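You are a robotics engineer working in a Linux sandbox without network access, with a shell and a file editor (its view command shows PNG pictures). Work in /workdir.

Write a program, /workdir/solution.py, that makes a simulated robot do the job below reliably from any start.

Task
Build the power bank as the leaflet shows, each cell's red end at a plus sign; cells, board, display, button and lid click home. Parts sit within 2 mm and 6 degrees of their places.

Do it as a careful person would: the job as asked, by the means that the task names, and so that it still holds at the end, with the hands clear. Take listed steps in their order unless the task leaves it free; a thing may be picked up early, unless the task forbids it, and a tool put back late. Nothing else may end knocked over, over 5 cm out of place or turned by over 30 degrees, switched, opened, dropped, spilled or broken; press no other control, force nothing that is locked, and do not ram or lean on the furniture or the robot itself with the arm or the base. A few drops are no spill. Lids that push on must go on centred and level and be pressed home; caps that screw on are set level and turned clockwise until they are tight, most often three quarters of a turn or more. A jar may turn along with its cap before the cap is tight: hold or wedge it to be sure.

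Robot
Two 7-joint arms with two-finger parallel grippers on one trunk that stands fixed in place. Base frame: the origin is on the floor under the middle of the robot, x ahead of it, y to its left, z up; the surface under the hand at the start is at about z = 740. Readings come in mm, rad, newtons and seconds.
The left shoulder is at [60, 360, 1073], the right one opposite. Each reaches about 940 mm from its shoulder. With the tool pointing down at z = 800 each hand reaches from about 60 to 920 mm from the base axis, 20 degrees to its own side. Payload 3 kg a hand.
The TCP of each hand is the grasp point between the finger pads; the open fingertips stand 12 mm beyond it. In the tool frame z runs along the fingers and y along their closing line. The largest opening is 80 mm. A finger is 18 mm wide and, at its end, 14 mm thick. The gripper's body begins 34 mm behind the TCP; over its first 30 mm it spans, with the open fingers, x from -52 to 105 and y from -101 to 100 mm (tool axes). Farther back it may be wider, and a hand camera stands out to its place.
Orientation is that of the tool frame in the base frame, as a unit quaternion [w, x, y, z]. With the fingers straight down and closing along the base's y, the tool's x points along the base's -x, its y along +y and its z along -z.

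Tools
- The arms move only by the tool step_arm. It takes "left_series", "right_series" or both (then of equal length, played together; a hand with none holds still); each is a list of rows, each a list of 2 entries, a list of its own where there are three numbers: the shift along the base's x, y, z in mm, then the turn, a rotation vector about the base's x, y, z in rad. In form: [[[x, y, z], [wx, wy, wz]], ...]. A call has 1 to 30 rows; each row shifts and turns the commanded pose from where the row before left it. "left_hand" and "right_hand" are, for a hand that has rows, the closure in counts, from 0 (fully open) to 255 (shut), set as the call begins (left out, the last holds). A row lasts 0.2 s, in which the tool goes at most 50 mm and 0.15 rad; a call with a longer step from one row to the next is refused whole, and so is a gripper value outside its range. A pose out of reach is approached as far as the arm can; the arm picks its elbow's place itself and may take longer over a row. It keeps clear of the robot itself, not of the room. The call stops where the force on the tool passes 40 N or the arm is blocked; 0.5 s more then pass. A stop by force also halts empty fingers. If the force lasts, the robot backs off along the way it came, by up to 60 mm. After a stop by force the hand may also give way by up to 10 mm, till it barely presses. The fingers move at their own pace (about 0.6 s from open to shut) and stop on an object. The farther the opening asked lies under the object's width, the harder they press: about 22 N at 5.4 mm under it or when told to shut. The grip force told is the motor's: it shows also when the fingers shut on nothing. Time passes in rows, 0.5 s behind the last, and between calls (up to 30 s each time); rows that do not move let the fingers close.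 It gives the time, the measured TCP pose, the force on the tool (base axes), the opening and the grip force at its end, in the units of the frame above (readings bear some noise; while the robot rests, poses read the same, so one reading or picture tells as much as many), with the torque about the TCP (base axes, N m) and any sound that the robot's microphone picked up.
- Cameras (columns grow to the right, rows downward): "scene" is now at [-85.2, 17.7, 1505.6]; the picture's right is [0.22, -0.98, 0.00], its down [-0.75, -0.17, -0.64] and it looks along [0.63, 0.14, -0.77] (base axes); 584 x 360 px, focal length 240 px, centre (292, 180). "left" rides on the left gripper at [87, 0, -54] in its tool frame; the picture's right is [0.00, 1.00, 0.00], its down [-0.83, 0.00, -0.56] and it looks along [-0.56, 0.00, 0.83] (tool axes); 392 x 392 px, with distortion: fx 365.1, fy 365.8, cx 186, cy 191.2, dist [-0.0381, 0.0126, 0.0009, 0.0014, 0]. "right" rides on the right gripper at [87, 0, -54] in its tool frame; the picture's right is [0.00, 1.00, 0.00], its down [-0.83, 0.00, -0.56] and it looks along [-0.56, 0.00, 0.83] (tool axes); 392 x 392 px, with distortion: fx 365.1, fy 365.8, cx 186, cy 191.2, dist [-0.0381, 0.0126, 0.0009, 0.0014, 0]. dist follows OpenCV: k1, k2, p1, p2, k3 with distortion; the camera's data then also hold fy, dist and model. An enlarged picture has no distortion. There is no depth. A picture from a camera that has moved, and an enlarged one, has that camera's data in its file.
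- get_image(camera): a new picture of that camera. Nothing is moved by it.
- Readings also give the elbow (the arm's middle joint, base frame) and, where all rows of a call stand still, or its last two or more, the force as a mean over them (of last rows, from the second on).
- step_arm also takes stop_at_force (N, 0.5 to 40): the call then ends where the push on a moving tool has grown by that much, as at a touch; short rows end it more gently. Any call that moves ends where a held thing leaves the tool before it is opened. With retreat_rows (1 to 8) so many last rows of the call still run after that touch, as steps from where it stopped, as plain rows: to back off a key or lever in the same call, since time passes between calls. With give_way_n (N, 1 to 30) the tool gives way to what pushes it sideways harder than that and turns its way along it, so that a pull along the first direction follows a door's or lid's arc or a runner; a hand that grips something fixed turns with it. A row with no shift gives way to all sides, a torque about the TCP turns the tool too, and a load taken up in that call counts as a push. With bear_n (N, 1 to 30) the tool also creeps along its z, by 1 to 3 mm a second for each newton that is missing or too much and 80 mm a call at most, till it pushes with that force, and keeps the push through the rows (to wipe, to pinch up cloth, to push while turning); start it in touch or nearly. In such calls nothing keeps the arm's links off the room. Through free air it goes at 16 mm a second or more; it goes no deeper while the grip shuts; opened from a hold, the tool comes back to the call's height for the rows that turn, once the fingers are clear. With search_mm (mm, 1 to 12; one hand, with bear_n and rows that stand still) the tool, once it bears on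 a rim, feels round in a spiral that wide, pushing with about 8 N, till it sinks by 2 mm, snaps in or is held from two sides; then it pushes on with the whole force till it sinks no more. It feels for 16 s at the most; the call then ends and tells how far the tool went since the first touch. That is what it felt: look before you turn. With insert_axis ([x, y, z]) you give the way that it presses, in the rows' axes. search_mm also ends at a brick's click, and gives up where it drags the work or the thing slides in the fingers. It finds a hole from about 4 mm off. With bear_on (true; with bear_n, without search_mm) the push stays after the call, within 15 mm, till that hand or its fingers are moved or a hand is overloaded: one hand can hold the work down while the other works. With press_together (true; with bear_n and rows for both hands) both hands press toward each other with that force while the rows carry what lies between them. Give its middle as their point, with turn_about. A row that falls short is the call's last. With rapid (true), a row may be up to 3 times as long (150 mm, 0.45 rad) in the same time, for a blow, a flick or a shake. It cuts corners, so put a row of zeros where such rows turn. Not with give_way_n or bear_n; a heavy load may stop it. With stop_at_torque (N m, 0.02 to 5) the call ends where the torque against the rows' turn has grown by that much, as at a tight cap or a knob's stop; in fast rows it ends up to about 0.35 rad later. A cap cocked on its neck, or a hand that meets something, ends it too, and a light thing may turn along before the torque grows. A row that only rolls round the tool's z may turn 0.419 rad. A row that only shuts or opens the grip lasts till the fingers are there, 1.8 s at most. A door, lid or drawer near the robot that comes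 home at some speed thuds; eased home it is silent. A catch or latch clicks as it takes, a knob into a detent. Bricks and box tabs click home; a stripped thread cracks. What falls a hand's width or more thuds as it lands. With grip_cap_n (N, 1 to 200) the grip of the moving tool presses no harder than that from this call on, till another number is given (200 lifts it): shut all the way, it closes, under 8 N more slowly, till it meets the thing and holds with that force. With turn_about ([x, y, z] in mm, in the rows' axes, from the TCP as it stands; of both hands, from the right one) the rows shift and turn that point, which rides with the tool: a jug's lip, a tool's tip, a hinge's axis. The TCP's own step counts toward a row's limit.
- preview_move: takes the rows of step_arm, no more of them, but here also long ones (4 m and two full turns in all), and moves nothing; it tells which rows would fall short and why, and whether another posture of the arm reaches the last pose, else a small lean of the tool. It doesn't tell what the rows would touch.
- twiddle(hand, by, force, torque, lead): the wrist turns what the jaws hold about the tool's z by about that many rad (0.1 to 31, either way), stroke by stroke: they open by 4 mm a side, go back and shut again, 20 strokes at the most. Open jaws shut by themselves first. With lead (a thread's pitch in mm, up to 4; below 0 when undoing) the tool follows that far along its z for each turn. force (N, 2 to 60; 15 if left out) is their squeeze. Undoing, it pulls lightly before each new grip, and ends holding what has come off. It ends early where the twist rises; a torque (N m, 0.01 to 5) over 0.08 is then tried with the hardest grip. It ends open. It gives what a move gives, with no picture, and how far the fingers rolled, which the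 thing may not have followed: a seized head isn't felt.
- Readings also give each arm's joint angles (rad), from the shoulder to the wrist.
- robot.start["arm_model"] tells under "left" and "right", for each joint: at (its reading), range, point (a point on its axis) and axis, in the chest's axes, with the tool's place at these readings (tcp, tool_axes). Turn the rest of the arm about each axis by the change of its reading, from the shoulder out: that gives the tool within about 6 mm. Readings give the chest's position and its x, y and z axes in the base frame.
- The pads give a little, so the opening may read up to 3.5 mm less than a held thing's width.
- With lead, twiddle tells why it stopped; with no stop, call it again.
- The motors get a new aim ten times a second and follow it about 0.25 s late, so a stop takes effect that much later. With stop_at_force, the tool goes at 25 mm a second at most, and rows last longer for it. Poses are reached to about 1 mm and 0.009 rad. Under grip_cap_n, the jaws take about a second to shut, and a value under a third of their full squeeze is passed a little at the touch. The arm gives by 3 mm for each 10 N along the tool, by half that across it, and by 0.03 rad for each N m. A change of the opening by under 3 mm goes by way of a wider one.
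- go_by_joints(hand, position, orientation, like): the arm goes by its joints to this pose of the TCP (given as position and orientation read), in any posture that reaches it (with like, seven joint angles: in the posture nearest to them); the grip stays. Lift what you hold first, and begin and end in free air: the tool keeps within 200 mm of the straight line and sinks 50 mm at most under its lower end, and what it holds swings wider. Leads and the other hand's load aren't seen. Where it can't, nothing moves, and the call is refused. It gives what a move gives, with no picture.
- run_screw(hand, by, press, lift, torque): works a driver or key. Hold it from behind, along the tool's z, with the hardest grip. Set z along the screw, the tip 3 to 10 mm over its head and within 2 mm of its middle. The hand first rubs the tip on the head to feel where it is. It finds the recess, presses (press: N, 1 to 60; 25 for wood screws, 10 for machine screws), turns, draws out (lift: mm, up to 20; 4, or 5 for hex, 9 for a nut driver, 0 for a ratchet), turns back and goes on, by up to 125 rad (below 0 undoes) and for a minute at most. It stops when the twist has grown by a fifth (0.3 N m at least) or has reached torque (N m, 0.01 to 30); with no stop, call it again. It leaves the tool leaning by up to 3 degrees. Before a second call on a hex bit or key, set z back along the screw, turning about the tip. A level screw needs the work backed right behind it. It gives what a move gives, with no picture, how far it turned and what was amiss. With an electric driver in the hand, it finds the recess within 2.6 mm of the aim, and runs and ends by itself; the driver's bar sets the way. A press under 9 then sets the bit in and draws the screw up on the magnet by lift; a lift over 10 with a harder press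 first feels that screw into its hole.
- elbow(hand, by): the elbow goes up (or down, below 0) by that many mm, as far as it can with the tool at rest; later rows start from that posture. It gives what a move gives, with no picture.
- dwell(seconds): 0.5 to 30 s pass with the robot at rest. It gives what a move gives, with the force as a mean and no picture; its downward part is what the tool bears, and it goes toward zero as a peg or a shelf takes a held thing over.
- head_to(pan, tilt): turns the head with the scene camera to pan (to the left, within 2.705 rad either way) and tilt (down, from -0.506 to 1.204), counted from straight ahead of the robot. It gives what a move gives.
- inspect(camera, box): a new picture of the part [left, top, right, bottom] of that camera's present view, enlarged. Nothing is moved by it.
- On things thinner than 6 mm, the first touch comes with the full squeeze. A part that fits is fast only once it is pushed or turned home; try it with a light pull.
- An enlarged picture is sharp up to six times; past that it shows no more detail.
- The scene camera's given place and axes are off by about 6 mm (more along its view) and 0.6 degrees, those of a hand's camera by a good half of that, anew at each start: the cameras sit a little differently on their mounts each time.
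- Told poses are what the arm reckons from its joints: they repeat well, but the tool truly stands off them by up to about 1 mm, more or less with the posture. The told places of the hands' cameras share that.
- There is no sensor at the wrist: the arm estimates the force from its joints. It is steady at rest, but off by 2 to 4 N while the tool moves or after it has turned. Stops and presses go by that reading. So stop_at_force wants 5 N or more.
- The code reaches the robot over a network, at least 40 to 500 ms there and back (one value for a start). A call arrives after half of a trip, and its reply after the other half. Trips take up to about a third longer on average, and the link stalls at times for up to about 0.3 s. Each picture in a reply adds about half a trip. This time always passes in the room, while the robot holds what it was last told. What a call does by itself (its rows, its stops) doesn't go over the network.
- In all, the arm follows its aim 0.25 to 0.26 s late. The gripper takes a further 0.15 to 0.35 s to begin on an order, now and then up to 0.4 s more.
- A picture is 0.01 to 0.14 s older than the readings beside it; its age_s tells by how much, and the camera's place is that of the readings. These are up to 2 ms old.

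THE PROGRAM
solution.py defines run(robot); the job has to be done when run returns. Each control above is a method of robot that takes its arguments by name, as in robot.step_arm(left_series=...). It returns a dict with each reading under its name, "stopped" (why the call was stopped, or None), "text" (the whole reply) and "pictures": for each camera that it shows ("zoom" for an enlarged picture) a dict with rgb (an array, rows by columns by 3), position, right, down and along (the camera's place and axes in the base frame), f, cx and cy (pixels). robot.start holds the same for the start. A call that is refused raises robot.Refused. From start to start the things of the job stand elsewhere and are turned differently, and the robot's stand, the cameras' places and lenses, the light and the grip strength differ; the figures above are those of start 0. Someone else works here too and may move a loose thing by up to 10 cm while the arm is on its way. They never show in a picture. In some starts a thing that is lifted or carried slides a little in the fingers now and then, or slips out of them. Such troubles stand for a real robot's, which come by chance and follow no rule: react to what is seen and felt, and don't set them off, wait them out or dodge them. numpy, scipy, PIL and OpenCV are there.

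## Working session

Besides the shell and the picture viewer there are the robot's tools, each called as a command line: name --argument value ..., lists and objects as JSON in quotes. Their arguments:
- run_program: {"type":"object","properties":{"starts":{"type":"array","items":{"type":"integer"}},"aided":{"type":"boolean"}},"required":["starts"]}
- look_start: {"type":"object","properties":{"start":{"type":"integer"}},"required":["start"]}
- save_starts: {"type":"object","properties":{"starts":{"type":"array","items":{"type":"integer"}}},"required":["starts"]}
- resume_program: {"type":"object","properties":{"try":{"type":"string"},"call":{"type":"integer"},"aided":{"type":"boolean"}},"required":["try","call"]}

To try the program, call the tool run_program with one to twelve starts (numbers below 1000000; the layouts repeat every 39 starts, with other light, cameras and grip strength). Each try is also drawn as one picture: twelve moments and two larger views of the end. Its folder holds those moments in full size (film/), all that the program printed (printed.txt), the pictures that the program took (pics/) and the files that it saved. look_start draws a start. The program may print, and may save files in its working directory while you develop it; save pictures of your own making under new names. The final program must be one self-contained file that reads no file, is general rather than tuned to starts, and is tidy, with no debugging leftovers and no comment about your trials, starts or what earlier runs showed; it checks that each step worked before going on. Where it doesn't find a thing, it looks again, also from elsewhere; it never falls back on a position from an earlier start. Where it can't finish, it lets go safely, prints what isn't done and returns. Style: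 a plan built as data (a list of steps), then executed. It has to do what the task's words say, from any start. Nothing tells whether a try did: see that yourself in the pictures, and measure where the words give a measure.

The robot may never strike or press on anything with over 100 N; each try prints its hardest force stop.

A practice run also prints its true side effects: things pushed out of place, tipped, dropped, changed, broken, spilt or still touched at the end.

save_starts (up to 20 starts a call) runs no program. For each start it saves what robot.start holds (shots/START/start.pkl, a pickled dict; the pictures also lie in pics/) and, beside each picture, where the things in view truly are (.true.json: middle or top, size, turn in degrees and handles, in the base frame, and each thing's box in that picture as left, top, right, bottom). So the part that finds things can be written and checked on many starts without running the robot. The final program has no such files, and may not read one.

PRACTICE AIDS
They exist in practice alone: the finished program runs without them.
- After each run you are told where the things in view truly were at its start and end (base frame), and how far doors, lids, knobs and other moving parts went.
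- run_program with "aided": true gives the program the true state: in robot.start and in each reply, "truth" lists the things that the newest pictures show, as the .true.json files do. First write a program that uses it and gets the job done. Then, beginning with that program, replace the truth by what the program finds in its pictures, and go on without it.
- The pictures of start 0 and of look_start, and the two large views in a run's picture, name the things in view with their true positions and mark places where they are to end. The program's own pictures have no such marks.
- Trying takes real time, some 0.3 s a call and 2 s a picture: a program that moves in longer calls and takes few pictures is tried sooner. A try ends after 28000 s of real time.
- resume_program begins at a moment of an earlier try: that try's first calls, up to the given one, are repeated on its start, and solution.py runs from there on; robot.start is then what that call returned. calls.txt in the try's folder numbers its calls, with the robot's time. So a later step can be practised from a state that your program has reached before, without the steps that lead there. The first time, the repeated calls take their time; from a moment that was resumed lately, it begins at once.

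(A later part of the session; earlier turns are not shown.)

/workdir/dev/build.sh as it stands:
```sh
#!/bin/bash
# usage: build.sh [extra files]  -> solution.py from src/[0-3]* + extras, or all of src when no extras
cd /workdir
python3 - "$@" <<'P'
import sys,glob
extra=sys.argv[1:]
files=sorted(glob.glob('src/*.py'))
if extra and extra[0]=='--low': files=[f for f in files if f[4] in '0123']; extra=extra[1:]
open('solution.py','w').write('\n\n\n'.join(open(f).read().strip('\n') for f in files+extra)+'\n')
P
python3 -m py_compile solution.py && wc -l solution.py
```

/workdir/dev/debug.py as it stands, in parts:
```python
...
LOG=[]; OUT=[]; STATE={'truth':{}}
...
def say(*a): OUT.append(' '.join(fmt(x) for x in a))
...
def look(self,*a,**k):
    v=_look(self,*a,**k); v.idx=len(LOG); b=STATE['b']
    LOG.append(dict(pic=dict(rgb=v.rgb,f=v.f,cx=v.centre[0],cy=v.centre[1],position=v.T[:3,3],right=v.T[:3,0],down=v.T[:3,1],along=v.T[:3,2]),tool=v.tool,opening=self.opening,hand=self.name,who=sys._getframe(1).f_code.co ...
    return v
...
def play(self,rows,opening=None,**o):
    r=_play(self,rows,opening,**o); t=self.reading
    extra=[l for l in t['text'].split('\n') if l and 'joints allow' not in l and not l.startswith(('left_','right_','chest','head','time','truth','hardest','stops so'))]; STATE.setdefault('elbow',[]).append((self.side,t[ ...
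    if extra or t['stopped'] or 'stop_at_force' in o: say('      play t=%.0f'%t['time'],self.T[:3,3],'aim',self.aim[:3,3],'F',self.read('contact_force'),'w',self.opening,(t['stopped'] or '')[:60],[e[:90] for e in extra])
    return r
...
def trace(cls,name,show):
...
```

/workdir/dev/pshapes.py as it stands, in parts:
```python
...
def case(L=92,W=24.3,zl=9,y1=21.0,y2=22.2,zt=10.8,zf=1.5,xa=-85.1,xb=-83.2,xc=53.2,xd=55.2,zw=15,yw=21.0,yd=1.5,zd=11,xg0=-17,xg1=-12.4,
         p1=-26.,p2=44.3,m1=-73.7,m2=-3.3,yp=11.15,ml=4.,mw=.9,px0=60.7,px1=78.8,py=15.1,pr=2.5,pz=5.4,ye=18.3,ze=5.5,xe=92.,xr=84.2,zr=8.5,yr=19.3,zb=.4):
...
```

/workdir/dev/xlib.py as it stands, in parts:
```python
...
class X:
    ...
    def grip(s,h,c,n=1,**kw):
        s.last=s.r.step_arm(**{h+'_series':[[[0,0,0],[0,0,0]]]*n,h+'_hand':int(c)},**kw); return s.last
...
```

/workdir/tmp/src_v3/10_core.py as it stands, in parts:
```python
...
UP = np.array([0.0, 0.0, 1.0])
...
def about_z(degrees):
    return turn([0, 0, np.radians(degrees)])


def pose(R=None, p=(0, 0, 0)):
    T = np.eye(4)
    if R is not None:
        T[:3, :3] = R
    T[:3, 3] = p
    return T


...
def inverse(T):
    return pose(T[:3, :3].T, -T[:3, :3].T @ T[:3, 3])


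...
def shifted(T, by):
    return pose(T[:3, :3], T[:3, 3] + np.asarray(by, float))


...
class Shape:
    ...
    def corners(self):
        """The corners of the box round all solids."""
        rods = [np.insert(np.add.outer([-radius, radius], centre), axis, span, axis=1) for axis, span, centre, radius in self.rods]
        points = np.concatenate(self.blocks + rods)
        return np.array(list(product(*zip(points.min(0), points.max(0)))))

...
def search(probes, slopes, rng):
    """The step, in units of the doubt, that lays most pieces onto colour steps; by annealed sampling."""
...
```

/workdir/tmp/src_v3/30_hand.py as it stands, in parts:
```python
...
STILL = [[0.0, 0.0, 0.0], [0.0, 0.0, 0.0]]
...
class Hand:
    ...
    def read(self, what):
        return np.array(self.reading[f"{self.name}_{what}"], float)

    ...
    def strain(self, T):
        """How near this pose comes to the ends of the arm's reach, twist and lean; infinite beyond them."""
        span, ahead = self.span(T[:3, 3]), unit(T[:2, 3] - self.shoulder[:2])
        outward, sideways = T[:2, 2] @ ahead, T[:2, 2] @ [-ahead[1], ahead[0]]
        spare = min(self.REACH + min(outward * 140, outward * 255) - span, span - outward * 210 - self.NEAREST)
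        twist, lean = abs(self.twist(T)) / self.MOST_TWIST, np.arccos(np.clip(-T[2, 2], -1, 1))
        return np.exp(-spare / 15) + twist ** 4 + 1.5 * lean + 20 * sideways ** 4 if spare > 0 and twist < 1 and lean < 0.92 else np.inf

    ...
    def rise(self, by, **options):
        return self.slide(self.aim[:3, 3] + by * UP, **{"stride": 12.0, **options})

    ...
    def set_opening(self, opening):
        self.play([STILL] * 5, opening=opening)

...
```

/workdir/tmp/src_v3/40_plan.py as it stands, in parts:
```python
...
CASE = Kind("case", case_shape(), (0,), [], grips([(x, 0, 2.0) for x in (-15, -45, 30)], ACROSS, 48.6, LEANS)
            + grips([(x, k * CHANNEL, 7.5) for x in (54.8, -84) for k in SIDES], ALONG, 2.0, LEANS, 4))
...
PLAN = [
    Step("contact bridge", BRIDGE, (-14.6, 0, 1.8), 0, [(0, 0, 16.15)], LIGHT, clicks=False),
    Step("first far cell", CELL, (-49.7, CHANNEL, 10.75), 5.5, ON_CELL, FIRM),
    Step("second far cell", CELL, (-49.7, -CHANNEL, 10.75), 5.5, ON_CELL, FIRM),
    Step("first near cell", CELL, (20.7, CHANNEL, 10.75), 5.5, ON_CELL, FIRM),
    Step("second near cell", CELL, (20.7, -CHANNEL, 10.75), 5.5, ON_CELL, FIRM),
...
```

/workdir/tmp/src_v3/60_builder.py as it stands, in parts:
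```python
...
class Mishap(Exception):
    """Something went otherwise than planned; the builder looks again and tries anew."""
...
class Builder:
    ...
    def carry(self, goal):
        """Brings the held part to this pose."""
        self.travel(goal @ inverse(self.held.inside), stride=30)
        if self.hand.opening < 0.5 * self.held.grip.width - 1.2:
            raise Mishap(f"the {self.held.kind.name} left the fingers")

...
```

```bash
cd /workdir; cat > dev/slips.py <<'E'
import glob,re,numpy as np,sys
for f in sorted(glob.glob(sys.argv[1]+'/trace.txt')):
    L=open(f).read().split('\n'); case=None; want=False
    def inc(p):
        a=np.radians(case[5]); d=p[:2]-case[:2]; return '(%.0f %.0f)'%(d[0]*np.cos(a)+d[1]*np.sin(a),-d[0]*np.sin(a)+d[1]*np.cos(a))
    for i,l in enumerate(L):
        m=re.search(r'(case at|see_case case.*?) \[(.*?)\]',l)
        if m: case=np.array(m.group(2).split(),float)
        m=re.search(r'fit#\d+ pick (.*?) s=.*?\[(.*?)\]',l)
        if m: last=m.group(1); org=np.array(m.group(2).split(),float)
        if 'play' in l and 'held thing left' in l and case is not None:
            p=np.array(re.search(r'\[(.*?)\]',l).group(1).split(),float); want=True; o=org
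        if want and l.startswith('  confirm') and '[' in l:
            q=np.array(re.search(r'\[(.*?)\]',l).group(1).split(),float); want=False
            print(f[5:18],last.ljust(15),'origin',inc(o),'stop',inc(p),'found',inc(q),'z %.0f'%q[2],re.search(r'rest \d+',l).group(0) if 'rest' in l else '')
E
python dev/slips.py 'runs/0[234]*_start*'
```

```text
037_start34/t cell            origin (-299 82) stop (-146 -21) found (-271 -21) z 754 rest 0
037_start34/t button          origin (231 -108) stop (231 -108) found (232 -109) z 756 rest 0
038_start81/t contact bridge  origin (-151 -3) stop (-21 0) found (-136 -4) z 750 rest 0
038_start81/t cell            origin (387 71) stop (60 -1) found (181 34) z 754 rest 0
038_start87/t cell            origin (-229 -185) stop (-86 -48) found (-155 -118) z 749 rest 0
038_start87/t cell            origin (-155 -117) stop (-49 -12) found (-145 -21) z 750 rest 0
038_start87/t cell            origin (-237 -20) stop (-95 -15) found (-149 -18) z 750 rest 0
040_start101/ cell            origin (-367 279) stop (-103 81) found (-12 197) z 751 rest 0
040_start102/ display         origin (-29 -158) stop (9 -92) found (-96 -16) z 759 rest 180
040_start102/ button          origin (-98 -136) stop (63 -17) found (-36 -93) z 755 rest 0
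040_start103/ cell            origin (450 -336) stop (352 -256) found (443 -25) z 750 rest 0
040_start111/ charging board  origin (166 -13) stop (65 1) found (86 -7) z 770 rest 0
040_start111/ charging board  origin (137 16) stop (134 17) found (137 16) z 758 rest 0
040_start98/t cell            origin (-202 -47) stop (-216 -106) found (-232 -89) z 749 rest 0
040_start98/t cell            origin (-201 114) stop (-99 66) found (-200 113) z 749 rest 0
040_start99/t cell            origin (86 -73) stop (21 -11) found (76 -63) z 750 rest 0
040_start99/t port plate      origin (-224 -232) stop (-59 -109) found (-149 -192) z 742 rest 90
040_start99/t port plate      origin (-83 -150) stop (20 -174) found (19 -172) z 742 rest 90
040_start99/t lid             origin (-71 -83) stop (-100 -66) found (-74 -81) z 747 rest 0
```

```bash
cd /workdir; cat dev/exp8.py; cat src/25_finding.py
```

```text
def build(self):
    self.survey(); sc=self.scene; sc.case=self.locate(CASE)
    for kind in (BRIDGE,TORCH,PORT,DISPLAY,BUTTON):
        try:
            P=self.locate(kind); c=sc.takings(kind,P,kind.setting)[0]
            goal=[T for T,cost in sc.spots(LID,P,12) if c.hand.span(T[:3,3])<650][0]
            self.pick(kind,P,c); h=self.hand; hd=h.bearing(goal[:3,3])
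            R=about_z(hd)@FINGERS_DOWN@turn([0,np.radians(68 if kind in(BUTTON,DISPLAY) else 50),0])
            self.travel(pose(R,goal[:3,3]+(8-(gripper_points(40)@R.T)[:,2].min())*UP)); h.set_opening(60); h.rise(40); self.held=None
            sc.loose[kind]=0; sc.seen[kind]=[]
            for aside in (0,100*-h.side,-100*-h.side):
                self.overlook(goal[:3,3],aside); t=[t for t in STATE['last'] if t['name'].split()[-1] in (kind.name.split()[-1],'cap') and (kind.name[:4] in t['name'] or kind is DISPLAY)][0]
                cen=np.array(t['centre']); self.hand.look(cen+lattice([(-1,1),(-1,1),(0,0)],40)*kind.size/3,9); print(len(LOG)-1,end=' ')
            print(kind.name[:6],np.round(cen-goal[:3,3]*[1,1,0]-[0,0,740],1),end='; '); sc.bench.bare&=~sc.bench.outline(cen+lattice([(-20,20),(-20,20),(0,0)],40),5); sc.bench.extent&=~sc.bench.outline(cen+lattice([(-20,20),(-20,20),(0,0)],40),5)
        except (Mishap,IndexError) as m: print(kind.name,repr(m)); self.held=None
    self.park()
Builder.build=build
# ---------------------------------------------------------------- finding things by their colours

TABLE = 740.0

# Against the mat: log red/green, log blue/green, how far both may be off, least and most log brightness.
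COLOURS = {
    "mat": (0.0, 0.0, 0.15, -1.3, 0.8),
    "green": (-0.42, -0.28, 0.28, -1.0, 0.8),
    "red": (1.35, 0.0, 0.48, -1.2, 0.7),
    "yellow": (0.57, -0.7, 0.33, -0.8, 0.9),
    "orange": (0.95, -0.45, 0.24, -0.8, 0.9),
    "blue": (0.05, 0.45, 0.27, -1.2, 0.4),
    "cream": (0.42, 0.03, 0.07, -0.3, 1.2),
    "light": (0.36, 0.06, 0.14, -0.1, 1.2),
    "dark": (0.33, 0.16, 0.15, -2.5, 0.28),
    "black": (0.34, 0.12, 0.22, -2.5, -0.35),
    "lime": (0.1, -0.12, 0.085, -0.35, 0.9),
}


def read_colours(view):
    """Gives the view a map (0 to 1) for each colour, and one of where nothing known stands in front."""
    height, width = view.rgb.shape[:2]
    pixels = np.dstack(np.meshgrid(np.arange(0, width, 4), np.arange(0, height, 4))).astype(float)
    points = view.on_level(pixels.reshape(-1, 2), TABLE)
    hidden = np.zeros(len(points), bool)
    for solid, place in view.hiders:
        hidden |= solid.hides(apply(inverse(place), points), apply(inverse(place), view.eye), 1.5)
    view.open = cv2.resize(np.float32(~hidden).reshape(pixels.shape[:2]), (width, height), interpolation=cv2.INTER_NEAREST)
    logs = np.log(view.smooth + 4)
    tone = np.dstack([logs[..., 0] - logs[..., 1], logs[..., 2] - logs[..., 1], logs.mean(2)])
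    mat = np.array([-0.4, -0.1, 4.4], np.float32)
    for radius in (0.25, 0.1, 0.07):
        near = (np.linalg.norm(tone[..., :2] - mat[:2], axis=2) < radius) & (tone[..., 2] > 3.4)
        mat = np.median(tone[near], 0) if near.sum() > 200 else mat
    red, blue, bright = np.moveaxis(tone - mat, 2, 0)
    view.colours = {
        name: np.exp(-0.7 * (np.hypot(red - r, blue - b) / off) ** 4) * view.open
        * np.clip(np.minimum(bright - least, most - bright) / 0.15 + 0.5, 0, 1)
        for name, (r, b, off, least, most) in COLOURS.items()}
    return view


def strike_out(view, shape, T, colours=("red", "green", "blue")):
    """Takes a known part's telling colours off the view's maps, so that no other part is seen in them."""
    for colour in set(colours) & set(shape.spots):
        points, areas = apply(T, shape.spots[colour][:, :3]), np.linalg.norm(shape.spots[colour][:, 3:], axis=1)
        radii = (0.7 * np.sqrt(areas) + 1) * view.f / np.maximum(view.depth(points), 50)
        for (u, v), radius in zip(np.clip(view.project(points), -1e3, 1e4), radii):
            cv2.circle(view.colours[colour], (round(u), round(v)), round(radius), 0, -1)


def pick_values(image, pixels):
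    """An image's values at these pixels, 0 outside of it."""
    grid = np.asarray(pixels, np.float32).reshape(len(pixels), -1, 2)
    return cv2.remap(image, grid, None, cv2.INTER_LINEAR).reshape(pixels.shape[:-1])


def apart(places, merit, count, near, degrees):
    """The best few places, of which no two are both near and turned alike."""
    chosen, left = [], np.argsort(-merit)
    while len(left) and len(chosen) < count:
        chosen.append(left[0])
        away = places[left] - places[left[0]]
        left = left[(np.linalg.norm(away[:, :2], axis=1) > near) | (np.abs(wrap(away[:, 3])) > degrees)]
    return chosen


class Bench:
    """The table from above: where its mat lies bare, and where the leaflets rise from it."""

    PITCH = 4.0
    XS, YS = np.arange(280, 1004, PITCH), np.arange(-620, 704, PITCH)
    POINTS = np.dstack([*np.meshgrid(XS, YS, indexing="ij"), np.full((len(XS), len(YS)), TABLE)])
    LEAFLET_SLOPE, LEAFLET_HEIGHT = 0.36, 280.0
    SIDE_ROOM = 120.0

    def __init__(self, views):
        mat, cream = (np.any([self.map_of(view, colour) for view in views], 0) for colour in ("mat", "cream"))
        mat = ndimage.binary_opening(mat)
        paper = cream & ~ndimage.maximum_filter1d(mat, 20, axis=0, mode="constant", origin=-10)
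        paper[-1] = True
        self.foot = ndimage.grey_closing(self.XS[paper.argmax(0)] - self.PITCH, 52, mode="nearest")
        self.foot = ndimage.minimum_filter1d(self.foot, 7)
        patches = ndimage.label(mat & (self.XS[:, None] < self.foot))[0]
        self.bare = patches == np.bincount(patches[patches > 0], minlength=2).argmax()
        self.front, self.left = self.XS[self.bare.any(1).argmax()], self.YS[::-1][self.bare.any(0)[::-1].argmax()]
        self.extent, self.vicinity = (self.outline(self.POINTS[self.bare], grown) for grown in (0, 10))

    def map_of(self, view, colour):
        return pick_values(view.colours[colour], view.project(self.POINTS)) > 0.6

    def note(self, view):
        self.bare |= self.map_of(view, "mat") & self.extent

    def cells(self, points):
        return (points[..., :2] - [self.XS[0], self.YS[0]]) / self.PITCH

    def at(self, chart, points):
        """The values of a chart of the table under these points."""
        return ndimage.map_coordinates(np.asarray(chart, np.float32), np.moveaxis(self.cells(points), -1, 0), order=1)

    def outline(self, points, grown):
        """The cells within the hull of these points, and so many more round it."""
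        hull = cv2.convexHull(np.int32(np.rint(self.cells(points)[:, ::-1])))
        return cv2.dilate(cv2.fillConvexPoly(np.zeros(self.bare.shape, np.uint8), hull, 1), None, iterations=grown) > 0

    def room(self, taken, freed):
        """A chart of how far each place lies within bare mat, with the hulls of some points taken and of some freed."""
        bare = self.bare.copy()
        for corners in freed:
            bare |= self.outline(corners, 1 + (np.ptp(corners, axis=0).max() > 100) * 2) & self.extent
        for corners in taken:
            bare &= ~self.outline(corners, 0)
        return ndimage.distance_transform_edt(bare) * self.PITCH

    def wall_gap(self, points):
        """How far these points stay in front of the leaflets, and clear of the room's side."""
        height = points[..., 2] - TABLE
        face = np.interp(points[..., 1], self.YS, self.foot) + height * self.LEAFLET_SLOPE
        ahead = np.maximum(face - points[..., 0], height - self.LEAFLET_HEIGHT)
        return np.minimum(ahead, self.left + self.SIDE_ROOM - points[..., 1])

    def nearest_foot(self, y0, y1, beside):
        """The least x of the leaflets' foot between these two y and so far beside them."""
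        return self.foot[np.abs(self.YS - (y0 + y1) / 2) < abs(y1 - y0) / 2 + beside].min()

    def holds(self, points):
        return (points[..., 0] > self.front - 25) & (self.wall_gap(points) > 0)


class Pattern:
    """A shape's colours as it rests on the table, and a halo round it that lacks its first colour."""

    def __init__(self, shape, rest):
        self.rest, extent = rest, np.ptp(apply(rest, shape.corners()), axis=0)
        self.size, self.spots = np.linalg.norm(extent[:2]), {}
        for colour, spots in shape.spots.items():
            outward, above = unit(spots[:, 3:]), rest[2, :3]
            off = spots[:, :3] + 0.5 * outward
            covered = shape.hides(off, off + 0.1 * outward, -0.2) | shape.hides(off, 1e4 * above, -0.2) & (outward @ above > 0.5)
            spots = spots[~covered & (outward @ above > -0.5)]
            if len(spots):
                self.spots[colour] = apply(self.rest, spots[:, :3]), spots[:, 3:] @ rest[:3, :3].T
        self.key = next(iter(self.spots))
        half = extent / 2 + 2.5 + 0.45 * extent[2]
        halo = Shape(half[:2].sum() / 7)
        halo.patch(2, extent[2] / 2, (-half[0], half[0]), (-half[1], half[1]))
        self.halo = halo.ends.mean(1)

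    def merit(self, places, view):
        """How well (1 at most) the view shows this pattern at each of these places."""
        toward = spread_out((view.eye - places[:, :3])[:, None], places * [0, 0, 0, -1])[:, 0]

        def values(points, colour):
            pixels = view.project(spread_out(points, places))
            return pick_values(view.colours[colour], pixels), pick_values(view.open, pixels)

        shares, weights = [], []
        for colour, (points, normals) in self.spots.items():
            area = np.maximum(unit(toward) @ normals.T, 0) + 1e-9
            found, shown = values(points, colour)
            shares.append(np.average(1.25 * found - 0.25 * shown, axis=1, weights=area))
            weights.append(area.sum(1) ** 0.3)
        found, shown = values(self.halo, self.key)
        return np.average(shares, axis=0, weights=weights) - found.sum(1) / np.maximum(shown.sum(1), 4)

    def seeds(self, view, bench, rng):
        """Places that set a spot of the first colour on a pixel of that colour, lone patches favoured."""
        key = np.float32(view.colours[self.key] > 0.5)
        window = int(1.5 * self.size * view.f / (view.eye[2] - TABLE)) | 1
        rows, columns = np.nonzero(key)
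        pixels = np.c_[columns, rows]
        chance = bench.holds(view.on_level(pixels, TABLE + 8)) / (cv2.blur(key, (window, window))[rows, columns] + 0.004)
        count = int(min(600 * chance.sum() / window ** 2, 4000))
        if count == 0:
            return np.zeros((0, 4))
        pixels = pixels[rng.choice(len(pixels), count, p=chance / chance.sum())]
        spots = rng.choice(self.spots[self.key][0], count)
        yaws, levels = rng.uniform(-180, 180, count), TABLE + np.maximum(rng.uniform(-7, 14, count), 0)
        offsets = Rotation.from_euler("z", yaws[:, None], degrees=True).apply(spots)
        return np.c_[view.on_level(pixels, (levels + spots[:, 2])[:, None]) - offsets, yaws]

    def find(self, view, bench, most):
        """The best places for this pattern that lie apart, as fits with their merit for support."""
        rng = np.random.default_rng(0)
        places = self.seeds(view, bench, rng)
        if not len(places):
            return []
        merit, near = self.merit(places, view), min(0.25 * self.size, 40)
        spread = np.array([0.07 * self.size, 0.07 * self.size, 4, 16])
        for count, tries in ((6 * most + 12, 30), (3 * most + 6, 50), (2 * most + 3, 80), (most + 2, 80), (most + 1, 80)):
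            places = places[apart(places, merit, count, near, 45)]
            steps = rng.normal(size=(len(places), tries, 4)) * spread
            steps[:, 0] = 0
            steps[..., 2] = np.clip(steps[..., 2], TABLE - places[:, 2:3], TABLE + 24 - places[:, 2:3])
            rays = view.eye - places[:, None, :3]
            steps[..., :2] += rays[..., :2] / rays[..., 2:] * steps[..., 2:3]
            trials = places[:, None] + steps
            merits = self.merit(trials.reshape(-1, 4), view).reshape(-1, tries) - 0.002 * (trials[..., 2] - TABLE)
            places, merit, spread = trials[np.arange(len(places)), merits.argmax(1)], merits.max(1), spread * 0.6
        merit *= bench.holds(places[:, :3])
        return [Fit(flat(*places[k]) @ self.rest, float(merit[k])) for k in apart(places, merit, most, near, 180)]
```

```bash
cd /workdir; cat src/00_head.py src/10_core.py
```

```text
"""Builds the power bank of the leaflet: finds each part, carries it over the case, seats it and checks it."""

import re
from collections import Counter
from contextlib import suppress
from copy import deepcopy
from itertools import product, takewhile
from typing import NamedTuple

import cv2
import numpy as np
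from scipy import ndimage
from scipy.spatial.transform import Rotation
# ---------------------------------------------------------------- poses

UP = np.array([0.0, 0.0, 1.0])


def turn(rotvec):
    return Rotation.from_rotvec(np.asarray(rotvec, float)).as_matrix()


def rotvec(R):
    return Rotation.from_matrix(R[:3, :3]).as_rotvec()


def about_z(degrees):
    return turn([0, 0, np.radians(degrees)])


def pose(R=None, p=(0, 0, 0)):
    T = np.eye(4)
    if R is not None:
        T[:3, :3] = R
    T[:3, 3] = p
    return T


def flat(x, y, z, yaw=0.0):
    return pose(about_z(yaw), (x, y, z))


def inverse(T):
    return pose(T[:3, :3].T, -T[:3, :3].T @ T[:3, 3])


def apply(T, points):
    return np.asarray(points, float) @ T[:3, :3].T + T[:3, 3]


def shifted(T, by):
    return pose(T[:3, :3], T[:3, 3] + np.asarray(by, float))


def yaw_of(T):
    return np.degrees(np.arctan2(T[1, 0], T[0, 0]))


def wrap(degrees, period=360.0):
    return (degrees + period / 2) % period - period / 2


def unit(v):
    v = np.asarray(v, float)
    return v / np.maximum(np.linalg.norm(v, axis=-1, keepdims=True), 1e-9)


def angle_between(A, B):
    return np.degrees(np.linalg.norm(rotvec(A[:3, :3] @ B[:3, :3].T)))


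def distance(A, B):
    return np.linalg.norm(A[:3, 3] - B[:3, 3])


def nudged(T, step, pivot):
    """T after a turn step[3:] about the pivot and a shift step[:3]."""
    R = turn(step[3:])
    return pose(R @ T[:3, :3], R @ (T[:3, 3] - pivot) + pivot + step[:3])


def doubt(shift, tilt, axes=np.eye(3)):
    """Six columns that tell how far a pose may be off: shift mm along, tilt degrees about these axes."""
    columns = np.zeros((6, 6))
    columns[:3, :3], columns[3:, 3:] = axes[:3, :3] * shift, axes[:3, :3] * np.radians(tilt)
    return columns


def spread_out(points, places):
    """These points as they lie at each of many places, given as x, y, z, yaw."""
    turns = Rotation.from_euler("z", places[:, 3:], degrees=True).as_matrix()
    return points @ turns.transpose(0, 2, 1) + places[:, None, :3]


def lattice(spans, pitch):
    """Points that fill a box, its faces included, at most a pitch apart."""
    return np.array(list(product(*[np.linspace(a, b, int(np.ceil(abs(b - a) / pitch)) + 1) for a, b in spans])))


# ---------------------------------------------------------------- shapes

class Shape:
    """A part as a camera meets it: short pieces of edge, spots of colour, and the solids that hide them."""

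    def __init__(self, piece=4.0):
        self.piece = piece
        self.ends = np.zeros((0, 2, 3))
        self.blocks = []
        self.rods = []
        self.outlines = []
        self.spots = {}

    def line(self, a, b):
        a, b = np.array(a, float), np.array(b, float)
        count = int(np.linalg.norm(b - a) / self.piece + 0.87) or 1
        stops = a + np.linspace(0, 1, count + 1)[:, None] * (b - a)
        self.ends = np.concatenate([self.ends, np.stack([stops[:-1], stops[1:]], 1)])

    def loop(self, points):
        for a, b in zip(points, np.roll(points, -1, axis=0)):
            self.line(a, b)

    def patch(self, axis, at, span_a, span_b):
        """The rim of a rectangle that lies square to this axis."""
        (a0, a1), (b0, b1) = span_a, span_b
        self.loop([np.insert([float(a), b], axis, at) for a, b in ((a0, b0), (a1, b0), (a1, b1), (a0, b1))])

    def ring(self, axis, at, centre, radius, count=20):
        angles = np.arange(count) * 2 * np.pi / count
        rim = np.c_[np.cos(angles), np.sin(angles)] * radius / np.cos(np.pi / count) ** 0.67 + centre
        points = np.insert(rim, axis, at, axis=1)
        self.ends = np.concatenate([self.ends, np.stack([points, np.roll(points, -1, axis=0)], 1)])

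    def block(self, xs, ys, zs, edges=""):
        """A solid box; edges names those to be fitted: t(op), b(ottom), u(pright)."""
        self.blocks.append(np.sort([xs, ys, zs], axis=1).T)
        if "t" in edges:
            self.patch(2, zs[1], xs, ys)
        if "b" in edges:
            self.patch(2, zs[0], xs, ys)
        if "u" in edges:
            for x, y in product(xs, ys):
                self.line((x, y, zs[0]), (x, y, zs[1]))

    def rod(self, axis, span, centre, radius, outline=None):
        """A solid cylinder; outline is the stretch of it whose two contour lines are fitted."""
        self.rods.append((axis, span, np.array(centre, float), radius))
        if outline:
            self.outlines.append((axis, outline, np.array(centre, float), radius))

    def dab(self, colour, points, normals):
        """Spots of a colour; the length of a normal is the area that its spot stands for."""
        self.spots[colour] = np.r_[self.spots.get(colour, np.zeros((0, 6))), np.c_[points, normals]]

    def paint(self, colour, xs, ys, zs, pitch, faces="xyz"):
        """Colours those faces of a box that lie square to the named axes."""
        spans = np.sort([xs, ys, zs], axis=1)
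        counts = np.maximum(np.rint(np.ptp(spans, axis=1) / pitch), 1).astype(int)
        cell = np.ptp(spans, axis=1) / counts
        for axis, end in product(("xyz".index(face) for face in faces), (0, 1)):
            stops = [[span[end]] if k == axis else span[0] + (np.arange(counts[k]) + 0.5) * cell[k] for k, span in enumerate(spans)]
            points = np.array(list(product(*stops)))
            self.dab(colour, points, np.tile(np.eye(3)[axis] * (2 * end - 1) * np.delete(cell, axis).prod(), (len(points), 1)))

    def paint_round(self, colour, axis, span, radius, rings):
        """Colours the side of a cylinder that lies round this axis."""
        step = (span[1] - span[0]) / rings
        for k in range(rings):
            angles = (np.arange(9) + k / 2) * 2 * np.pi / 9
            outward = np.insert(np.c_[np.cos(angles), np.sin(angles)], axis, 0, axis=1)
            self.dab(colour, outward * radius + np.eye(3)[axis] * (span[0] + (k + 0.5) * step), outward * step * radius * 0.7)

    def with_part(self, part, T):
        """This shape with another set into it at T, square to its axes."""
        whole = deepcopy(self)
        for colour, spots in whole.spots.items():
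            whole.spots[colour] = spots[~part.hides(apply(inverse(T), spots[:, :3]), 1e4 * UP, 1.0)]
        whole.ends = np.concatenate([whole.ends, part.ends + T[:3, 3]])
        whole.blocks += [block + T[:3, 3] for block in part.blocks]
        for mine, its in ((whole.rods, part.rods), (whole.outlines, part.outlines)):
            mine += [(axis, np.add(span, T[axis, 3]), centre + np.delete(T[:3, 3], axis), radius) for axis, span, centre, radius in its]
        for colour, spots in part.spots.items():
            upward = spots[unit(spots[:, 3:])[:, 2] > 0.5]
            whole.dab(colour, apply(T, upward[:, :3]), upward[:, 3:])
        return whole

    def edges(self, eye):
        """All pieces of edge for an eye at this point of the part's frame."""
        contours = Shape(self.piece)
        for axis, (start, end), centre, radius in self.outlines:
            to_eye = np.delete(eye, axis) - centre
            half = np.arccos(min(1.0, radius / max(np.linalg.norm(to_eye), 1e-6)))
            for angle in np.arctan2(to_eye[1], to_eye[0]) + np.array([half, -half]):
                rim = centre + radius * np.array([np.cos(angle), np.sin(angle)])
                contours.line(np.insert(rim, axis, start), np.insert(rim, axis, end))
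        return np.concatenate([self.ends, contours.ends])

    def hides(self, points, eye, margin):
        """Which points lie behind the solids (grown by margin) as seen from the eye."""
        way = eye - points
        way[np.abs(way) < 1e-9] = 1e-9
        hidden = np.zeros(len(points), bool)
        for low, high in self.blocks:
            grown = np.maximum(margin, (low - high) / 2 + 0.02)
            a, b = (low - grown - points) / way, (high + grown - points) / way
            enter, leave = np.minimum(a, b).max(1), np.maximum(a, b).min(1)
            hidden |= (enter < leave) & (leave > 0) & (enter < 1)
        for axis, (start, end), centre, radius in self.rods:
            p, d = np.delete(points, axis, 1) - centre, np.delete(way, axis, 1)
            dd, pd = (d * d).sum(1), (p * d).sum(1)
            gap = pd ** 2 - dd * ((p * p).sum(1) - (radius + margin) ** 2)
            root = np.sqrt(np.maximum(gap, 0))
            a, b = (start - margin - points[:, axis]) / way[:, axis], (end + margin - points[:, axis]) / way[:, axis]
            enter = np.maximum((-pd - root) / dd, np.minimum(a, b))
            leave = np.minimum((-pd + root) / dd, np.maximum(a, b))
            hidden |= (gap > 0) & (enter < leave) & (leave > 0) & (enter < 1)
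        return hidden

    def corners(self):
        """The corners of the box round all solids."""
        rods = [np.insert(np.add.outer([-radius, radius], centre), axis, span, axis=1) for axis, span, centre, radius in self.rods]
        points = np.concatenate(self.blocks + rods)
        return np.array(list(product(*zip(points.min(0), points.max(0)))))

    def middle(self):
        return self.corners().mean(0)

    def lying(self, degrees):
        """The pose in which it lies over the origin, tipped by so many degrees about its y."""
        T = pose(turn([0, np.radians(degrees), 0]))
        corners = apply(T, self.corners())
        return shifted(T, -np.r_[corners.mean(0)[:2], corners[:, 2].min()])


# ---------------------------------------------------------------- pictures

class View:
    """A picture without distortion, its camera's pose, and what is known to stand in front."""

    def __init__(self, picture, correction=np.eye(4)):
        self.f, self.centre = float(picture["f"]), np.array([picture["cx"], picture["cy"]], float)
        self.rgb = np.asarray(picture["rgb"])
        if picture.get("dist") is not None:
            lens = np.array([[self.f, 0, self.centre[0]], [0, picture["fy"], self.centre[1]], [0, 0, 1]])
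            ideal = np.array([[self.f, 0, self.centre[0]], [0, self.f, self.centre[1]], [0, 0, 1]])
            self.rgb = cv2.undistort(self.rgb, lens, np.asarray(picture["dist"], float), None, ideal)
        self.size = np.array(self.rgb.shape[1::-1])
        u, _, v = np.linalg.svd(np.array([picture["right"], picture["down"], picture["along"]], float).T)
        self.told = pose(u @ v, picture["position"])
        self.T = self.told @ correction
        self.hiders = []
        self.smooth = cv2.GaussianBlur(self.rgb.astype(np.float32), (0, 0), 0.8)

    @property
    def eye(self):
        return self.T[:3, 3]

    def depth(self, points):
        return (np.asarray(points, float) - self.eye) @ self.T[:3, 2]

    def project(self, points):
        q = (np.asarray(points, float) - self.eye) @ self.T[:3, :3]
        return self.centre + self.f * q[..., :2] / np.maximum(q[..., 2:], 1e-3)

    def rays(self, pixels):
        xy = (np.asarray(pixels, float) - self.centre) / self.f
        return np.concatenate([xy, np.ones_like(xy[..., :1])], -1) @ self.T[:3, :3].T

    def on_level(self, pixels, z):
        rays = self.rays(pixels)
        return self.eye + rays * (z - self.eye[2]) / np.minimum(rays[..., 2:], -1e-3)

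    def within(self, pixels, border=2):
        return ((pixels >= border) & (pixels <= self.size - 1 - border)).all(-1)

    def sample(self, pixels):
        grid = np.asarray(pixels, np.float32).reshape(len(pixels), -1, 2)
        values = cv2.remap(self.smooth, grid, None, cv2.INTER_LINEAR, borderMode=cv2.BORDER_REPLICATE)
        return values.reshape(pixels.shape[:-1] + (3,))

    def shows(self, points):
        """Whether all these points lie in the picture, with nothing known in front of them."""
        return self.sees(points, Shape(), np.eye(4)).all()

    def doubt(self, T, across, deep, tilt):
        """The doubt of a pose that this view gave: it is least sure along the line of sight."""
        columns, ray = doubt((across, across, 0), tilt), self.eye - T[:3, 3]
        columns[:3, 2] = ray / ray[2] * deep
        return columns

    def sees(self, points, shape, T, others=()):
        """Which points on a part (its shape at pose T) show in the picture."""
        seen = self.within(self.project(points)) & (self.depth(points) > 20)
        for solid, place, margin in [(shape, T, -0.12)] + [(s, P, 0.3) for s, P in [*self.hiders, *others]]:
            back = inverse(place)
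            seen[seen] = ~solid.hides(apply(back, points[seen]), apply(back, self.eye), margin)
        return seen


# ---------------------------------------------------------------- fitting shapes to pictures

class Probes:
    """The visible pieces of a shape in one view, with the steps in colour found across each."""

    def __init__(self, view, shape, T, others=()):
        self.view = view
        ends = shape.edges(apply(inverse(T), view.eye))
        inner = ends.mean(1, keepdims=True) + 0.8 * (ends - ends.mean(1, keepdims=True))
        world = apply(T, inner)
        pixels = view.project(world)
        keep = view.sees(world.reshape(-1, 3), shape, T, others).reshape(-1, 2).all(1)
        keep &= np.linalg.norm(pixels[:, 1] - pixels[:, 0], axis=1) > 1.5
        self.points, self.pixels = world[keep].mean(1), pixels[keep]
        along = unit(self.pixels[:, 1] - self.pixels[:, 0])
        self.normal = np.c_[-along[:, 1], along[:, 0]]
        self.scale = view.f / view.depth(self.points)

    def slopes(self, pivot):
        """Pixels that each piece moves across itself for each of the six steps of nudged."""
        view = self.view
        q = (self.points - view.eye) @ view.T[:3, :3]
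        across = np.c_[self.normal, -(self.normal * q[:, :2]).sum(1) / q[:, 2]] * self.scale[:, None]
        across = across @ view.T[:3, :3].T
        return np.c_[across, np.cross(self.points - pivot, across)]

    def scan(self, reach):
        """Strength (0 to 1) and exact offset of the colour steps within reach pixels of each piece."""
        offsets = np.arange(-reach - 2, reach + 3)
        share = np.linspace(0, 1, 7)[None, :, None]
        spine = self.pixels[:, :1] + share * (self.pixels[:, 1:] - self.pixels[:, :1])
        grid = spine[:, :, None] + offsets[:, None] * self.normal[:, None, None]
        profile = self.view.sample(grid).mean(1)
        step = np.linalg.norm(profile[:, 2:] - profile[:, :-2], axis=2)
        step *= self.view.within(grid[:, 3, 1:-1], 1)
        left, mid, right = step[:, :-2], step[:, 1:-1], step[:, 2:]
        contrast = mid / (profile[:, 2:-2].mean(2) + 25)
        strength = np.where((mid > left) & (mid >= right), contrast ** 2 / (contrast ** 2 + 0.09 ** 2), 0)
        exact = offsets[2:-2] + np.clip(0.5 * (right - left) / np.maximum(2 * mid - left - right, 1e-6), -0.5, 0.5)
        return strength, exact

    def nearest(self, tolerance):
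        """Offset in mm and weight of the step that best continues each piece."""
        width = np.maximum(tolerance * self.scale, 1.0)[:, None]
        strength, exact = self.scan(int(2.5 * width.max()) + 1)
        merit = strength * np.exp(-0.5 * (exact / width) ** 2)
        best = np.arange(len(merit)), merit.argmax(1)
        return exact[best] / self.scale, merit[best]


def search(probes, slopes, rng):
    """The step, in units of the doubt, that lays most pieces onto colour steps; by annealed sampling."""
    reach = int(np.clip(2.5 * np.percentile(np.linalg.norm(slopes, axis=1), 90), 6, 110))
    slopes = slopes.astype(np.float32)
    peaks = probes.scan(reach)[0].astype(np.float32)
    if len(peaks) > 320:
        some = rng.choice(len(peaks), 320, replace=False)
        slopes, peaks = slopes[some], peaks[some]
    starts = np.arange(len(peaks)) * peaks.shape[1]
    pool, width, size = np.zeros((1, 6)), max(1.5, reach / 14), 1.0
    for level in range(6):
        field = peaks.copy()
        for k in range(1, int(2.5 * width) + 1):
            faded = peaks * np.exp(-0.5 * (k / width) ** 2)
            field[:, k:] = np.maximum(field[:, k:], faded[:, :-k])
            field[:, :-k] = np.maximum(field[:, :-k], faded[:, k:])
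        field -= 0.5 * field.mean(1, keepdims=True)
        field[:, [0, -1]] = 0
        count = 4000 if level == 0 else 1500
        trials = np.r_[pool, pool[rng.integers(len(pool), size=count)] + rng.normal(size=(count, 6)) * size]
        cells = np.clip(np.rint(trials.astype(np.float32) @ slopes.T) + reach, 0, 2 * reach).astype(np.int32)
        merit = field.ravel()[cells + starts].mean(1) - 0.002 * (trials ** 2).sum(1)
        pool = trials[np.argsort(-merit)[:(40, 24, 12, 6, 3, 1)[level]]]
        width, size = max(1.2, width * 0.7), size * (0.3 if level == 0 else 0.55)
    return pool[0]


class Fit(NamedTuple):
    T: np.ndarray
    support: float          # the share of the edges that show as they should, in the worse of two level directions
    evidence: float = 0.0   # mm of edge that do, less those that do not


def fit(shape, guess, view, columns, others=()):
    """Fits a shape's edges to a view, within the doubt that these columns tell."""
    pivot, rng = apply(guess, shape.middle()), np.random.default_rng(0)
    T, total = guess, np.zeros(6)
    for share, tolerance in ((1.0, 0), (0.25, 0), (0, 0.3), (0, 0.25), (0, 0.2), (0, 0.2)):
        probes = Probes(view, shape, T, others)
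        if len(probes.points) < 6:
            return Fit(guess, 0.0)
        slopes = probes.slopes(pivot + (columns @ total)[:3])
        if share:
            total = total + share * search(probes, slopes @ columns * share, rng)
        else:
            offset, weight = probes.nearest(tolerance)
            moves = slopes @ columns / probes.scale[:, None]
            weighted = moves.T * weight / 0.25 ** 2
            total = total + np.linalg.solve(weighted @ moves + np.eye(6), weighted @ offset - total)
        T = nudged(guess, columns @ total, pivot)
    level = np.delete(T[:3, :3], np.abs(T[2, :3]).argmax(), axis=1)
    telling = (slopes[:, :3] @ level / probes.scale[:, None]) ** 2
    lengths = np.linalg.norm(probes.pixels[:, 1] - probes.pixels[:, 0], axis=1) / probes.scale
    return Fit(T, float((weight @ telling / (telling.sum(0) + 0.3)).min()), float((weight - 0.4) @ lengths))
```

```bash
cd /workdir; cat > dev/exp12.py <<'E'
# drops over the case
_align=Builder.align; DROPS={}
def align(self,step,goal,beyond):
    if 'rng' not in DROPS:
        rng=DROPS['rng']=np.random.default_rng(int(abs(self.hand.robot.start['left_position'][0]*10+self.hand.robot.start['right_position'][1]*1000))); DROPS['steps']=[PLAN[i].title for i in rng.choice(11,4,replace=False,p=np.array([3,1,1,1,1,3,3,3,2,2,2])/22)]
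    rng=DROPS['rng']; h=self.hand; sc=self.scene
    if step.title in DROPS['steps']:
        DROPS['steps'].remove(step.title)
        for _ in range(50):
            xy=np.array([np.clip(step.home[0]+rng.normal()*45,-88,88),rng.uniform(-24,24)]); yaw=rng.normal()*20
            G=shifted(pose(about_z(yaw)@goal[:3,:3],(*xy,0)),[0,0,0]); G=shifted(G,(36-step.kind.corners(G)[:,2].min())*UP)
            if h.strain(sc.case@G@inverse(self.held.inside))<9 and abs(xy[0]-step.home[0])<80: break
        self.carry(sc.case@G); h.set_opening(min(self.held.grip.width+14,80)); h.play([STILL]*4)
        h.look(CASE.corners(sc.case),10); say('DROP',step.title,xy,yaw,'pic',len(LOG)-1); h.rise(30); h.set_opening(0); DROPS.setdefault('told',[]).append(step.title)
        raise Mishap('DROP')
    return _align(self,step,goal,beyond)
Builder.align=align
import builtins
def print(*a):
    if a and str(a[0]).startswith('seated'): builtins.print(*a[:3],'drops:',DROPS.get('told'))
    elif a and 'Traceback' in str(a[0]) or 'Error' in str(a[0]): builtins.print(*a)
E
dev/build.sh dev/debug.py dev/exp12.py
```

```text
1908 solution.py
```

run_program --starts '[18,26,4,28,37,38]' --aided true

```text
start 18: the program ran to its end; ended at 443 s after 200 calls; force stops 0; side effects: none; picture: runs/046_start18/film.png
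truly, at the start (base frame, mm): power bank case middle [559.0, 104.0, 747.0], turned -81.0 degrees; contact bridge middle [583.0, -106.0, 752.0], turned -75.0 degrees; port plate middle [594.0, -146.0, 753.0], turned -75.0 degrees; torch plate middle [604.0, -187.0, 753.0], turned -75.0 degrees; round cell middle [419.0, 247.0, 749.0], turned 102.0 degrees; round cell middle [549.0, 273.0, 753.0], turned -88.0 degrees; round cell middle [551.0, 440.0, 749.0], turned -2.0 degrees; round cell middle [751.0, 317.0, 749.0], turned 78.0 degrees; charging board middle [473.0, -8.0, 747.0], turned -53.0 degrees; charge display middle [529.0, -194.0, 754.0], turned -75.0 degrees; button cap middle [456.0, -182.0, 756.0], turned -75.0 degrees; power bank lid middle [403.0, 37.0, 747.0], turned -112.0 degrees; cell board middle [574.0, 274.0, 746.0], turned -88.0 degrees; fittings board middle [526.0, -164.0, 745.0], turned -75.0 degrees; torch lamp middle [538.0, -352.0, 754.0], turned -90.0 degrees; round loudspeaker middle [588.0, -352.0, 754.0], turned -90.0 degrees
truly, at the end (base frame, mm): power bank case middle [562.0, 106.0, 747.0], turned -84.0 degrees; contact bridge middle [577.0, 78.0, 744.0], turned 14.0 degrees; port plate middle [594.0, -146.0, 753.0], turned -75.0 degrees; torch plate middle [604.0, -187.0, 753.0], turned -75.0 degrees; round cell middle [419.0, 247.0, 749.0], turned 102.0 degrees; round cell middle [549.0, 273.0, 753.0], turned -88.0 degrees; round cell middle [551.0, 440.0, 749.0], turned -2.0 degrees; round cell middle [751.0, 317.0, 749.0], turned 78.0 degrees; charging board middle [473.0, -8.0, 747.0], turned -53.0 degrees; power bank lid middle [403.0, 37.0, 747.0], turned -112.0 degrees
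seated 0 t=443 drops: ['contact bridge']

start 26: the program ran to its end; ended at 1181 s after 571 calls; force stops 0; side effects: none; picture: runs/046_start26/film.png
truly, at the start (base frame, mm): power bank case middle [559.0, 49.0, 747.0], turned 15.0 degrees; contact bridge middle [592.0, -165.0, 752.0], turned -106.0 degrees; port plate middle [581.0, -205.0, 753.0], turned -106.0 degrees; torch plate middle [569.0, -245.0, 753.0], turned -106.0 degrees; round cell middle [471.0, 201.0, 753.0], turned 22.0 degrees; round cell middle [613.0, 362.0, 749.0], turned -172.0 degrees; round cell middle [632.0, 329.0, 749.0], turned -27.0 degrees; round cell middle [713.0, 109.0, 749.0], turned -95.0 degrees; charging board middle [594.0, -52.0, 747.0], turned -54.0 degrees; power bank lid middle [739.0, -155.0, 747.0], turned -86.0 degrees; cell board middle [560.0, 250.0, 746.0], turned -90.0 degrees; fittings board middle [513.0, -186.0, 745.0], turned -106.0 degrees; round loudspeaker middle [588.0, -402.0, 754.0], turned -90.0 degrees; slim battery middle [648.0, -440.0, 754.0], turned -90.0 degrees; small parts board middle [560.0, -440.0, 745.0], turned -90.0 degrees; power bank leaflet middle [911.0, -38.0, 873.0], turned -88.0 degrees
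truly, at the end (base frame, mm): power bank case middle [558.0, 53.0, 747.0], turned 16.0 degrees; round cell middle [507.0, 50.0, 751.0], turned 16.0 degrees; round cell middle [513.0, 29.0, 751.0], turned 16.0 degrees; round cell middle [574.0, 69.0, 751.0], turned 16.0 degrees; round cell middle [581.0, 48.0, 751.0], turned 16.0 degrees; charging board middle [625.0, 72.0, 753.0], turned 16.0 degrees; power bank lid middle [739.0, -155.0, 747.0], turned -86.0 degrees
seated 6 t=1181 drops: ['charging board', 'display']

start 4: the program ran to its end; ended at 1294 s after 668 calls; force stops 0; side effects: none; picture: runs/046_start4/film.png
truly, at the start (base frame, mm): power bank case middle [753.0, -54.0, 747.0], turned -73.0 degrees; contact bridge middle [622.0, -159.0, 752.0], turned -92.0 degrees; port plate middle [621.0, -201.0, 753.0], turned -92.0 degrees; torch plate middle [620.0, -243.0, 753.0], turned -92.0 degrees; round cell middle [576.0, 154.0, 753.0], turned 10.0 degrees; round cell middle [638.0, 295.0, 749.0], turned -25.0 degrees; round cell middle [635.0, 200.0, 753.0], turned -90.0 degrees; round cell middle [635.0, 47.0, 749.0], turned 176.0 degrees; charging board middle [645.0, -342.0, 747.0], turned -166.0 degrees; charge display middle [545.0, -228.0, 754.0], turned -92.0 degrees; button cap middle [479.0, -196.0, 756.0], turned -92.0 degrees; power bank lid middle [473.0, -11.0, 747.0], turned -129.0 degrees; torch lamp middle [588.0, -452.0, 754.0], turned -90.0 degrees; fittings board middle [551.0, -199.0, 745.0], turned -92.0 degrees; round loudspeaker middle [638.0, -452.0, 754.0], turned -90.0 degrees; main board middle [525.0, -490.0, 752.0], turned -90.0 degrees
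truly, at the end (base frame, mm): power bank case middle [656.0, -37.0, 747.0], turned -151.0 degrees; port plate middle [579.0, -80.0, 751.0], turned -151.0 degrees; round cell middle [634.0, -37.0, 751.0], turned -151.0 degrees; round cell middle [645.0, -56.0, 751.0], turned -151.0 degrees; round cell middle [694.0, -3.0, 751.0], turned -151.0 degrees; round cell middle [706.0, -22.0, 751.0], turned -151.0 degrees; charge display middle [601.0, -75.0, 758.0], turned -151.0 degrees; button cap middle [592.0, -58.0, 760.0], turned -124.0 degrees; power bank lid middle [657.0, -37.0, 758.0], turned -151.0 degrees
seated 11 t=1294 drops: ['contact bridge', 'second far cell', 'display', 'torch plate']

start 28: the program ran to its end; ended at 993 s after 533 calls; force stops 0; side effects: none; picture: runs/046_start28/film.png
truly, at the start (base frame, mm): power bank case middle [603.0, 51.0, 747.0], turned -39.0 degrees; contact bridge middle [680.0, -93.0, 752.0], turned -90.0 degrees; port plate middle [680.0, -135.0, 753.0], turned -90.0 degrees; torch plate middle [680.0, -177.0, 753.0], turned -90.0 degrees; round cell middle [620.0, 243.0, 752.0], turned 54.0 degrees; round cell middle [662.0, 218.0, 752.0], turned -98.0 degrees; round cell middle [540.0, 370.0, 749.0], turned -149.0 degrees; round cell middle [699.0, 138.0, 749.0], turned -75.0 degrees; charging board middle [719.0, -242.0, 747.0], turned 3.0 degrees; charge display middle [605.0, -165.0, 754.0], turned -90.0 degrees; power bank lid middle [467.0, 38.0, 747.0], turned -88.0 degrees; fittings board middle [610.0, -135.0, 745.0], turned -90.0 degrees; round loudspeaker middle [638.0, -352.0, 754.0], turned -90.0 degrees; torch lamp middle [588.0, -352.0, 754.0], turned -90.0 degrees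; slim battery middle [698.0, -390.0, 754.0], turned -90.0 degrees; small parts board middle [610.0, -390.0, 745.0], turned -90.0 degrees
truly, at the end (base frame, mm): power bank case middle [608.0, 53.0, 747.0], turned -39.0 degrees; port plate middle [677.0, -3.0, 751.0], turned -39.0 degrees; round cell middle [577.0, 92.0, 751.0], turned -39.0 degrees; round cell middle [617.0, 30.0, 751.0], turned -39.0 degrees; round cell middle [631.0, 48.0, 751.0], turned -39.0 degrees; round cell middle [563.0, 74.0, 751.0], turned -39.0 degrees; charge display middle [663.0, 15.0, 758.0], turned -39.0 degrees; button cap middle [651.0, 1.0, 760.0], turned -162.0 degrees; power bank lid middle [608.0, 52.0, 758.0], turned -39.0 degrees
seated 11 t=993 drops: ['contact bridge', 'charging board', 'button', 'torch plate']

start 37: the program ran to its end; ended at 1494 s after 707 calls; force stops 0; side effects: none; picture: runs/046_start37/film.png
truly, at the start (base frame, mm): power bank case middle [704.0, -48.0, 747.0], turned 179.0 degrees; contact bridge middle [769.0, -207.0, 752.0], turned -87.0 degrees; port plate middle [771.0, -249.0, 753.0], turned -87.0 degrees; torch plate middle [774.0, -291.0, 753.0], turned -87.0 degrees; round cell middle [675.0, 12.0, 749.0], turned -171.0 degrees; round cell middle [586.0, 274.0, 751.0], turned -91.0 degrees; round cell middle [665.0, 305.0, 749.0], turned 177.0 degrees; round cell middle [744.0, 261.0, 749.0], turned 133.0 degrees; charging board middle [534.0, 4.0, 758.0], turned 22.0 degrees; charge display middle [698.0, -283.0, 754.0], turned -87.0 degrees; button cap middle [630.0, -257.0, 756.0], turned -87.0 degrees; power bank lid middle [515.0, -52.0, 747.0], turned 63.0 degrees; torch lamp middle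 [588.0, -452.0, 754.0], turned -90.0 degrees; round loudspeaker middle [638.0, -452.0, 754.0], turned -90.0 degrees; earpiece middle [588.0, -490.0, 753.0], turned -90.0 degrees; vibration motor middle [638.0, -490.0, 754.0], turned -90.0 degrees
truly, at the end (base frame, mm): power bank case middle [640.0, -47.0, 767.0], turned -135.0 degrees; contact bridge middle [650.0, -36.0, 767.0], turned -135.0 degrees; port plate middle [771.0, -249.0, 753.0], turned -87.0 degrees; torch plate middle [774.0, -291.0, 753.0], turned -87.0 degrees; round cell middle [635.0, -39.0, 749.0], turned -25.0 degrees; round cell middle [586.0, 273.0, 751.0], turned -90.0 degrees; round cell middle [667.0, -4.0, 760.0], turned -135.0 degrees; round cell middle [744.0, 261.0, 749.0], turned 133.0 degrees; charging board middle [534.0, 4.0, 758.0], turned 22.0 degrees; charge display middle [698.0, -283.0, 754.0], turned -87.0 degrees; button cap middle [630.0, -257.0, 756.0], turned -87.0 degrees; power bank lid middle [515.0, -52.0, 747.0], turned 63.0 degrees
seated 2 t=1494 drops: ['first far cell']

start 38: the program ran to its end; ended at 1997 s after 829 calls; force stops 1, the hardest at 40 N; side effects: none; picture: runs/046_start38/film.png
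truly, at the start (base frame, mm): power bank case middle [716.0, 86.0, 747.0], turned -64.0 degrees; contact bridge middle [712.0, -158.0, 752.0], turned -67.0 degrees; port plate middle [729.0, -197.0, 753.0], turned -67.0 degrees; torch plate middle [745.0, -235.0, 753.0], turned -67.0 degrees; round cell middle [434.0, 265.0, 751.0], turned 139.0 degrees; round cell middle [522.0, 339.0, 749.0], turned 175.0 degrees; round cell middle [494.0, 135.0, 749.0], turned -46.0 degrees; round cell middle [716.0, 231.0, 749.0], turned 132.0 degrees; charging board middle [398.0, 30.0, 747.0], turned 128.0 degrees; charge display middle [672.0, -254.0, 754.0], turned -67.0 degrees; button cap middle [598.0, -253.0, 756.0], turned -67.0 degrees; power bank lid middle [542.0, -3.0, 747.0], turned 32.0 degrees; torch lamp middle [538.0, -402.0, 754.0], turned -90.0 degrees; round loudspeaker middle [588.0, -402.0, 754.0], turned -90.0 degrees; main board middle [475.0, -440.0, 752.0], turned -90.0 degrees; earpiece middle [538.0, -440.0, 753.0], turned -90.0 degrees
truly, at the end (base frame, mm): power bank case middle [690.0, 38.0, 747.0], turned -75.0 degrees; port plate middle [712.0, -47.0, 751.0], turned -75.0 degrees; round cell middle [688.0, 89.0, 751.0], turned -75.0 degrees; round cell middle [706.0, 21.0, 751.0], turned -75.0 degrees; round cell middle [685.0, 15.0, 751.0], turned -75.0 degrees; charge display middle [713.0, -24.0, 758.0], turned -75.0 degrees; button cap middle [695.0, -29.0, 760.0], turned -14.0 degrees; power bank lid middle [690.0, 39.0, 758.0], turned -75.0 degrees
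seated 11 t=1997 drops: ['contact bridge', 'second far cell', 'display', 'button']
```

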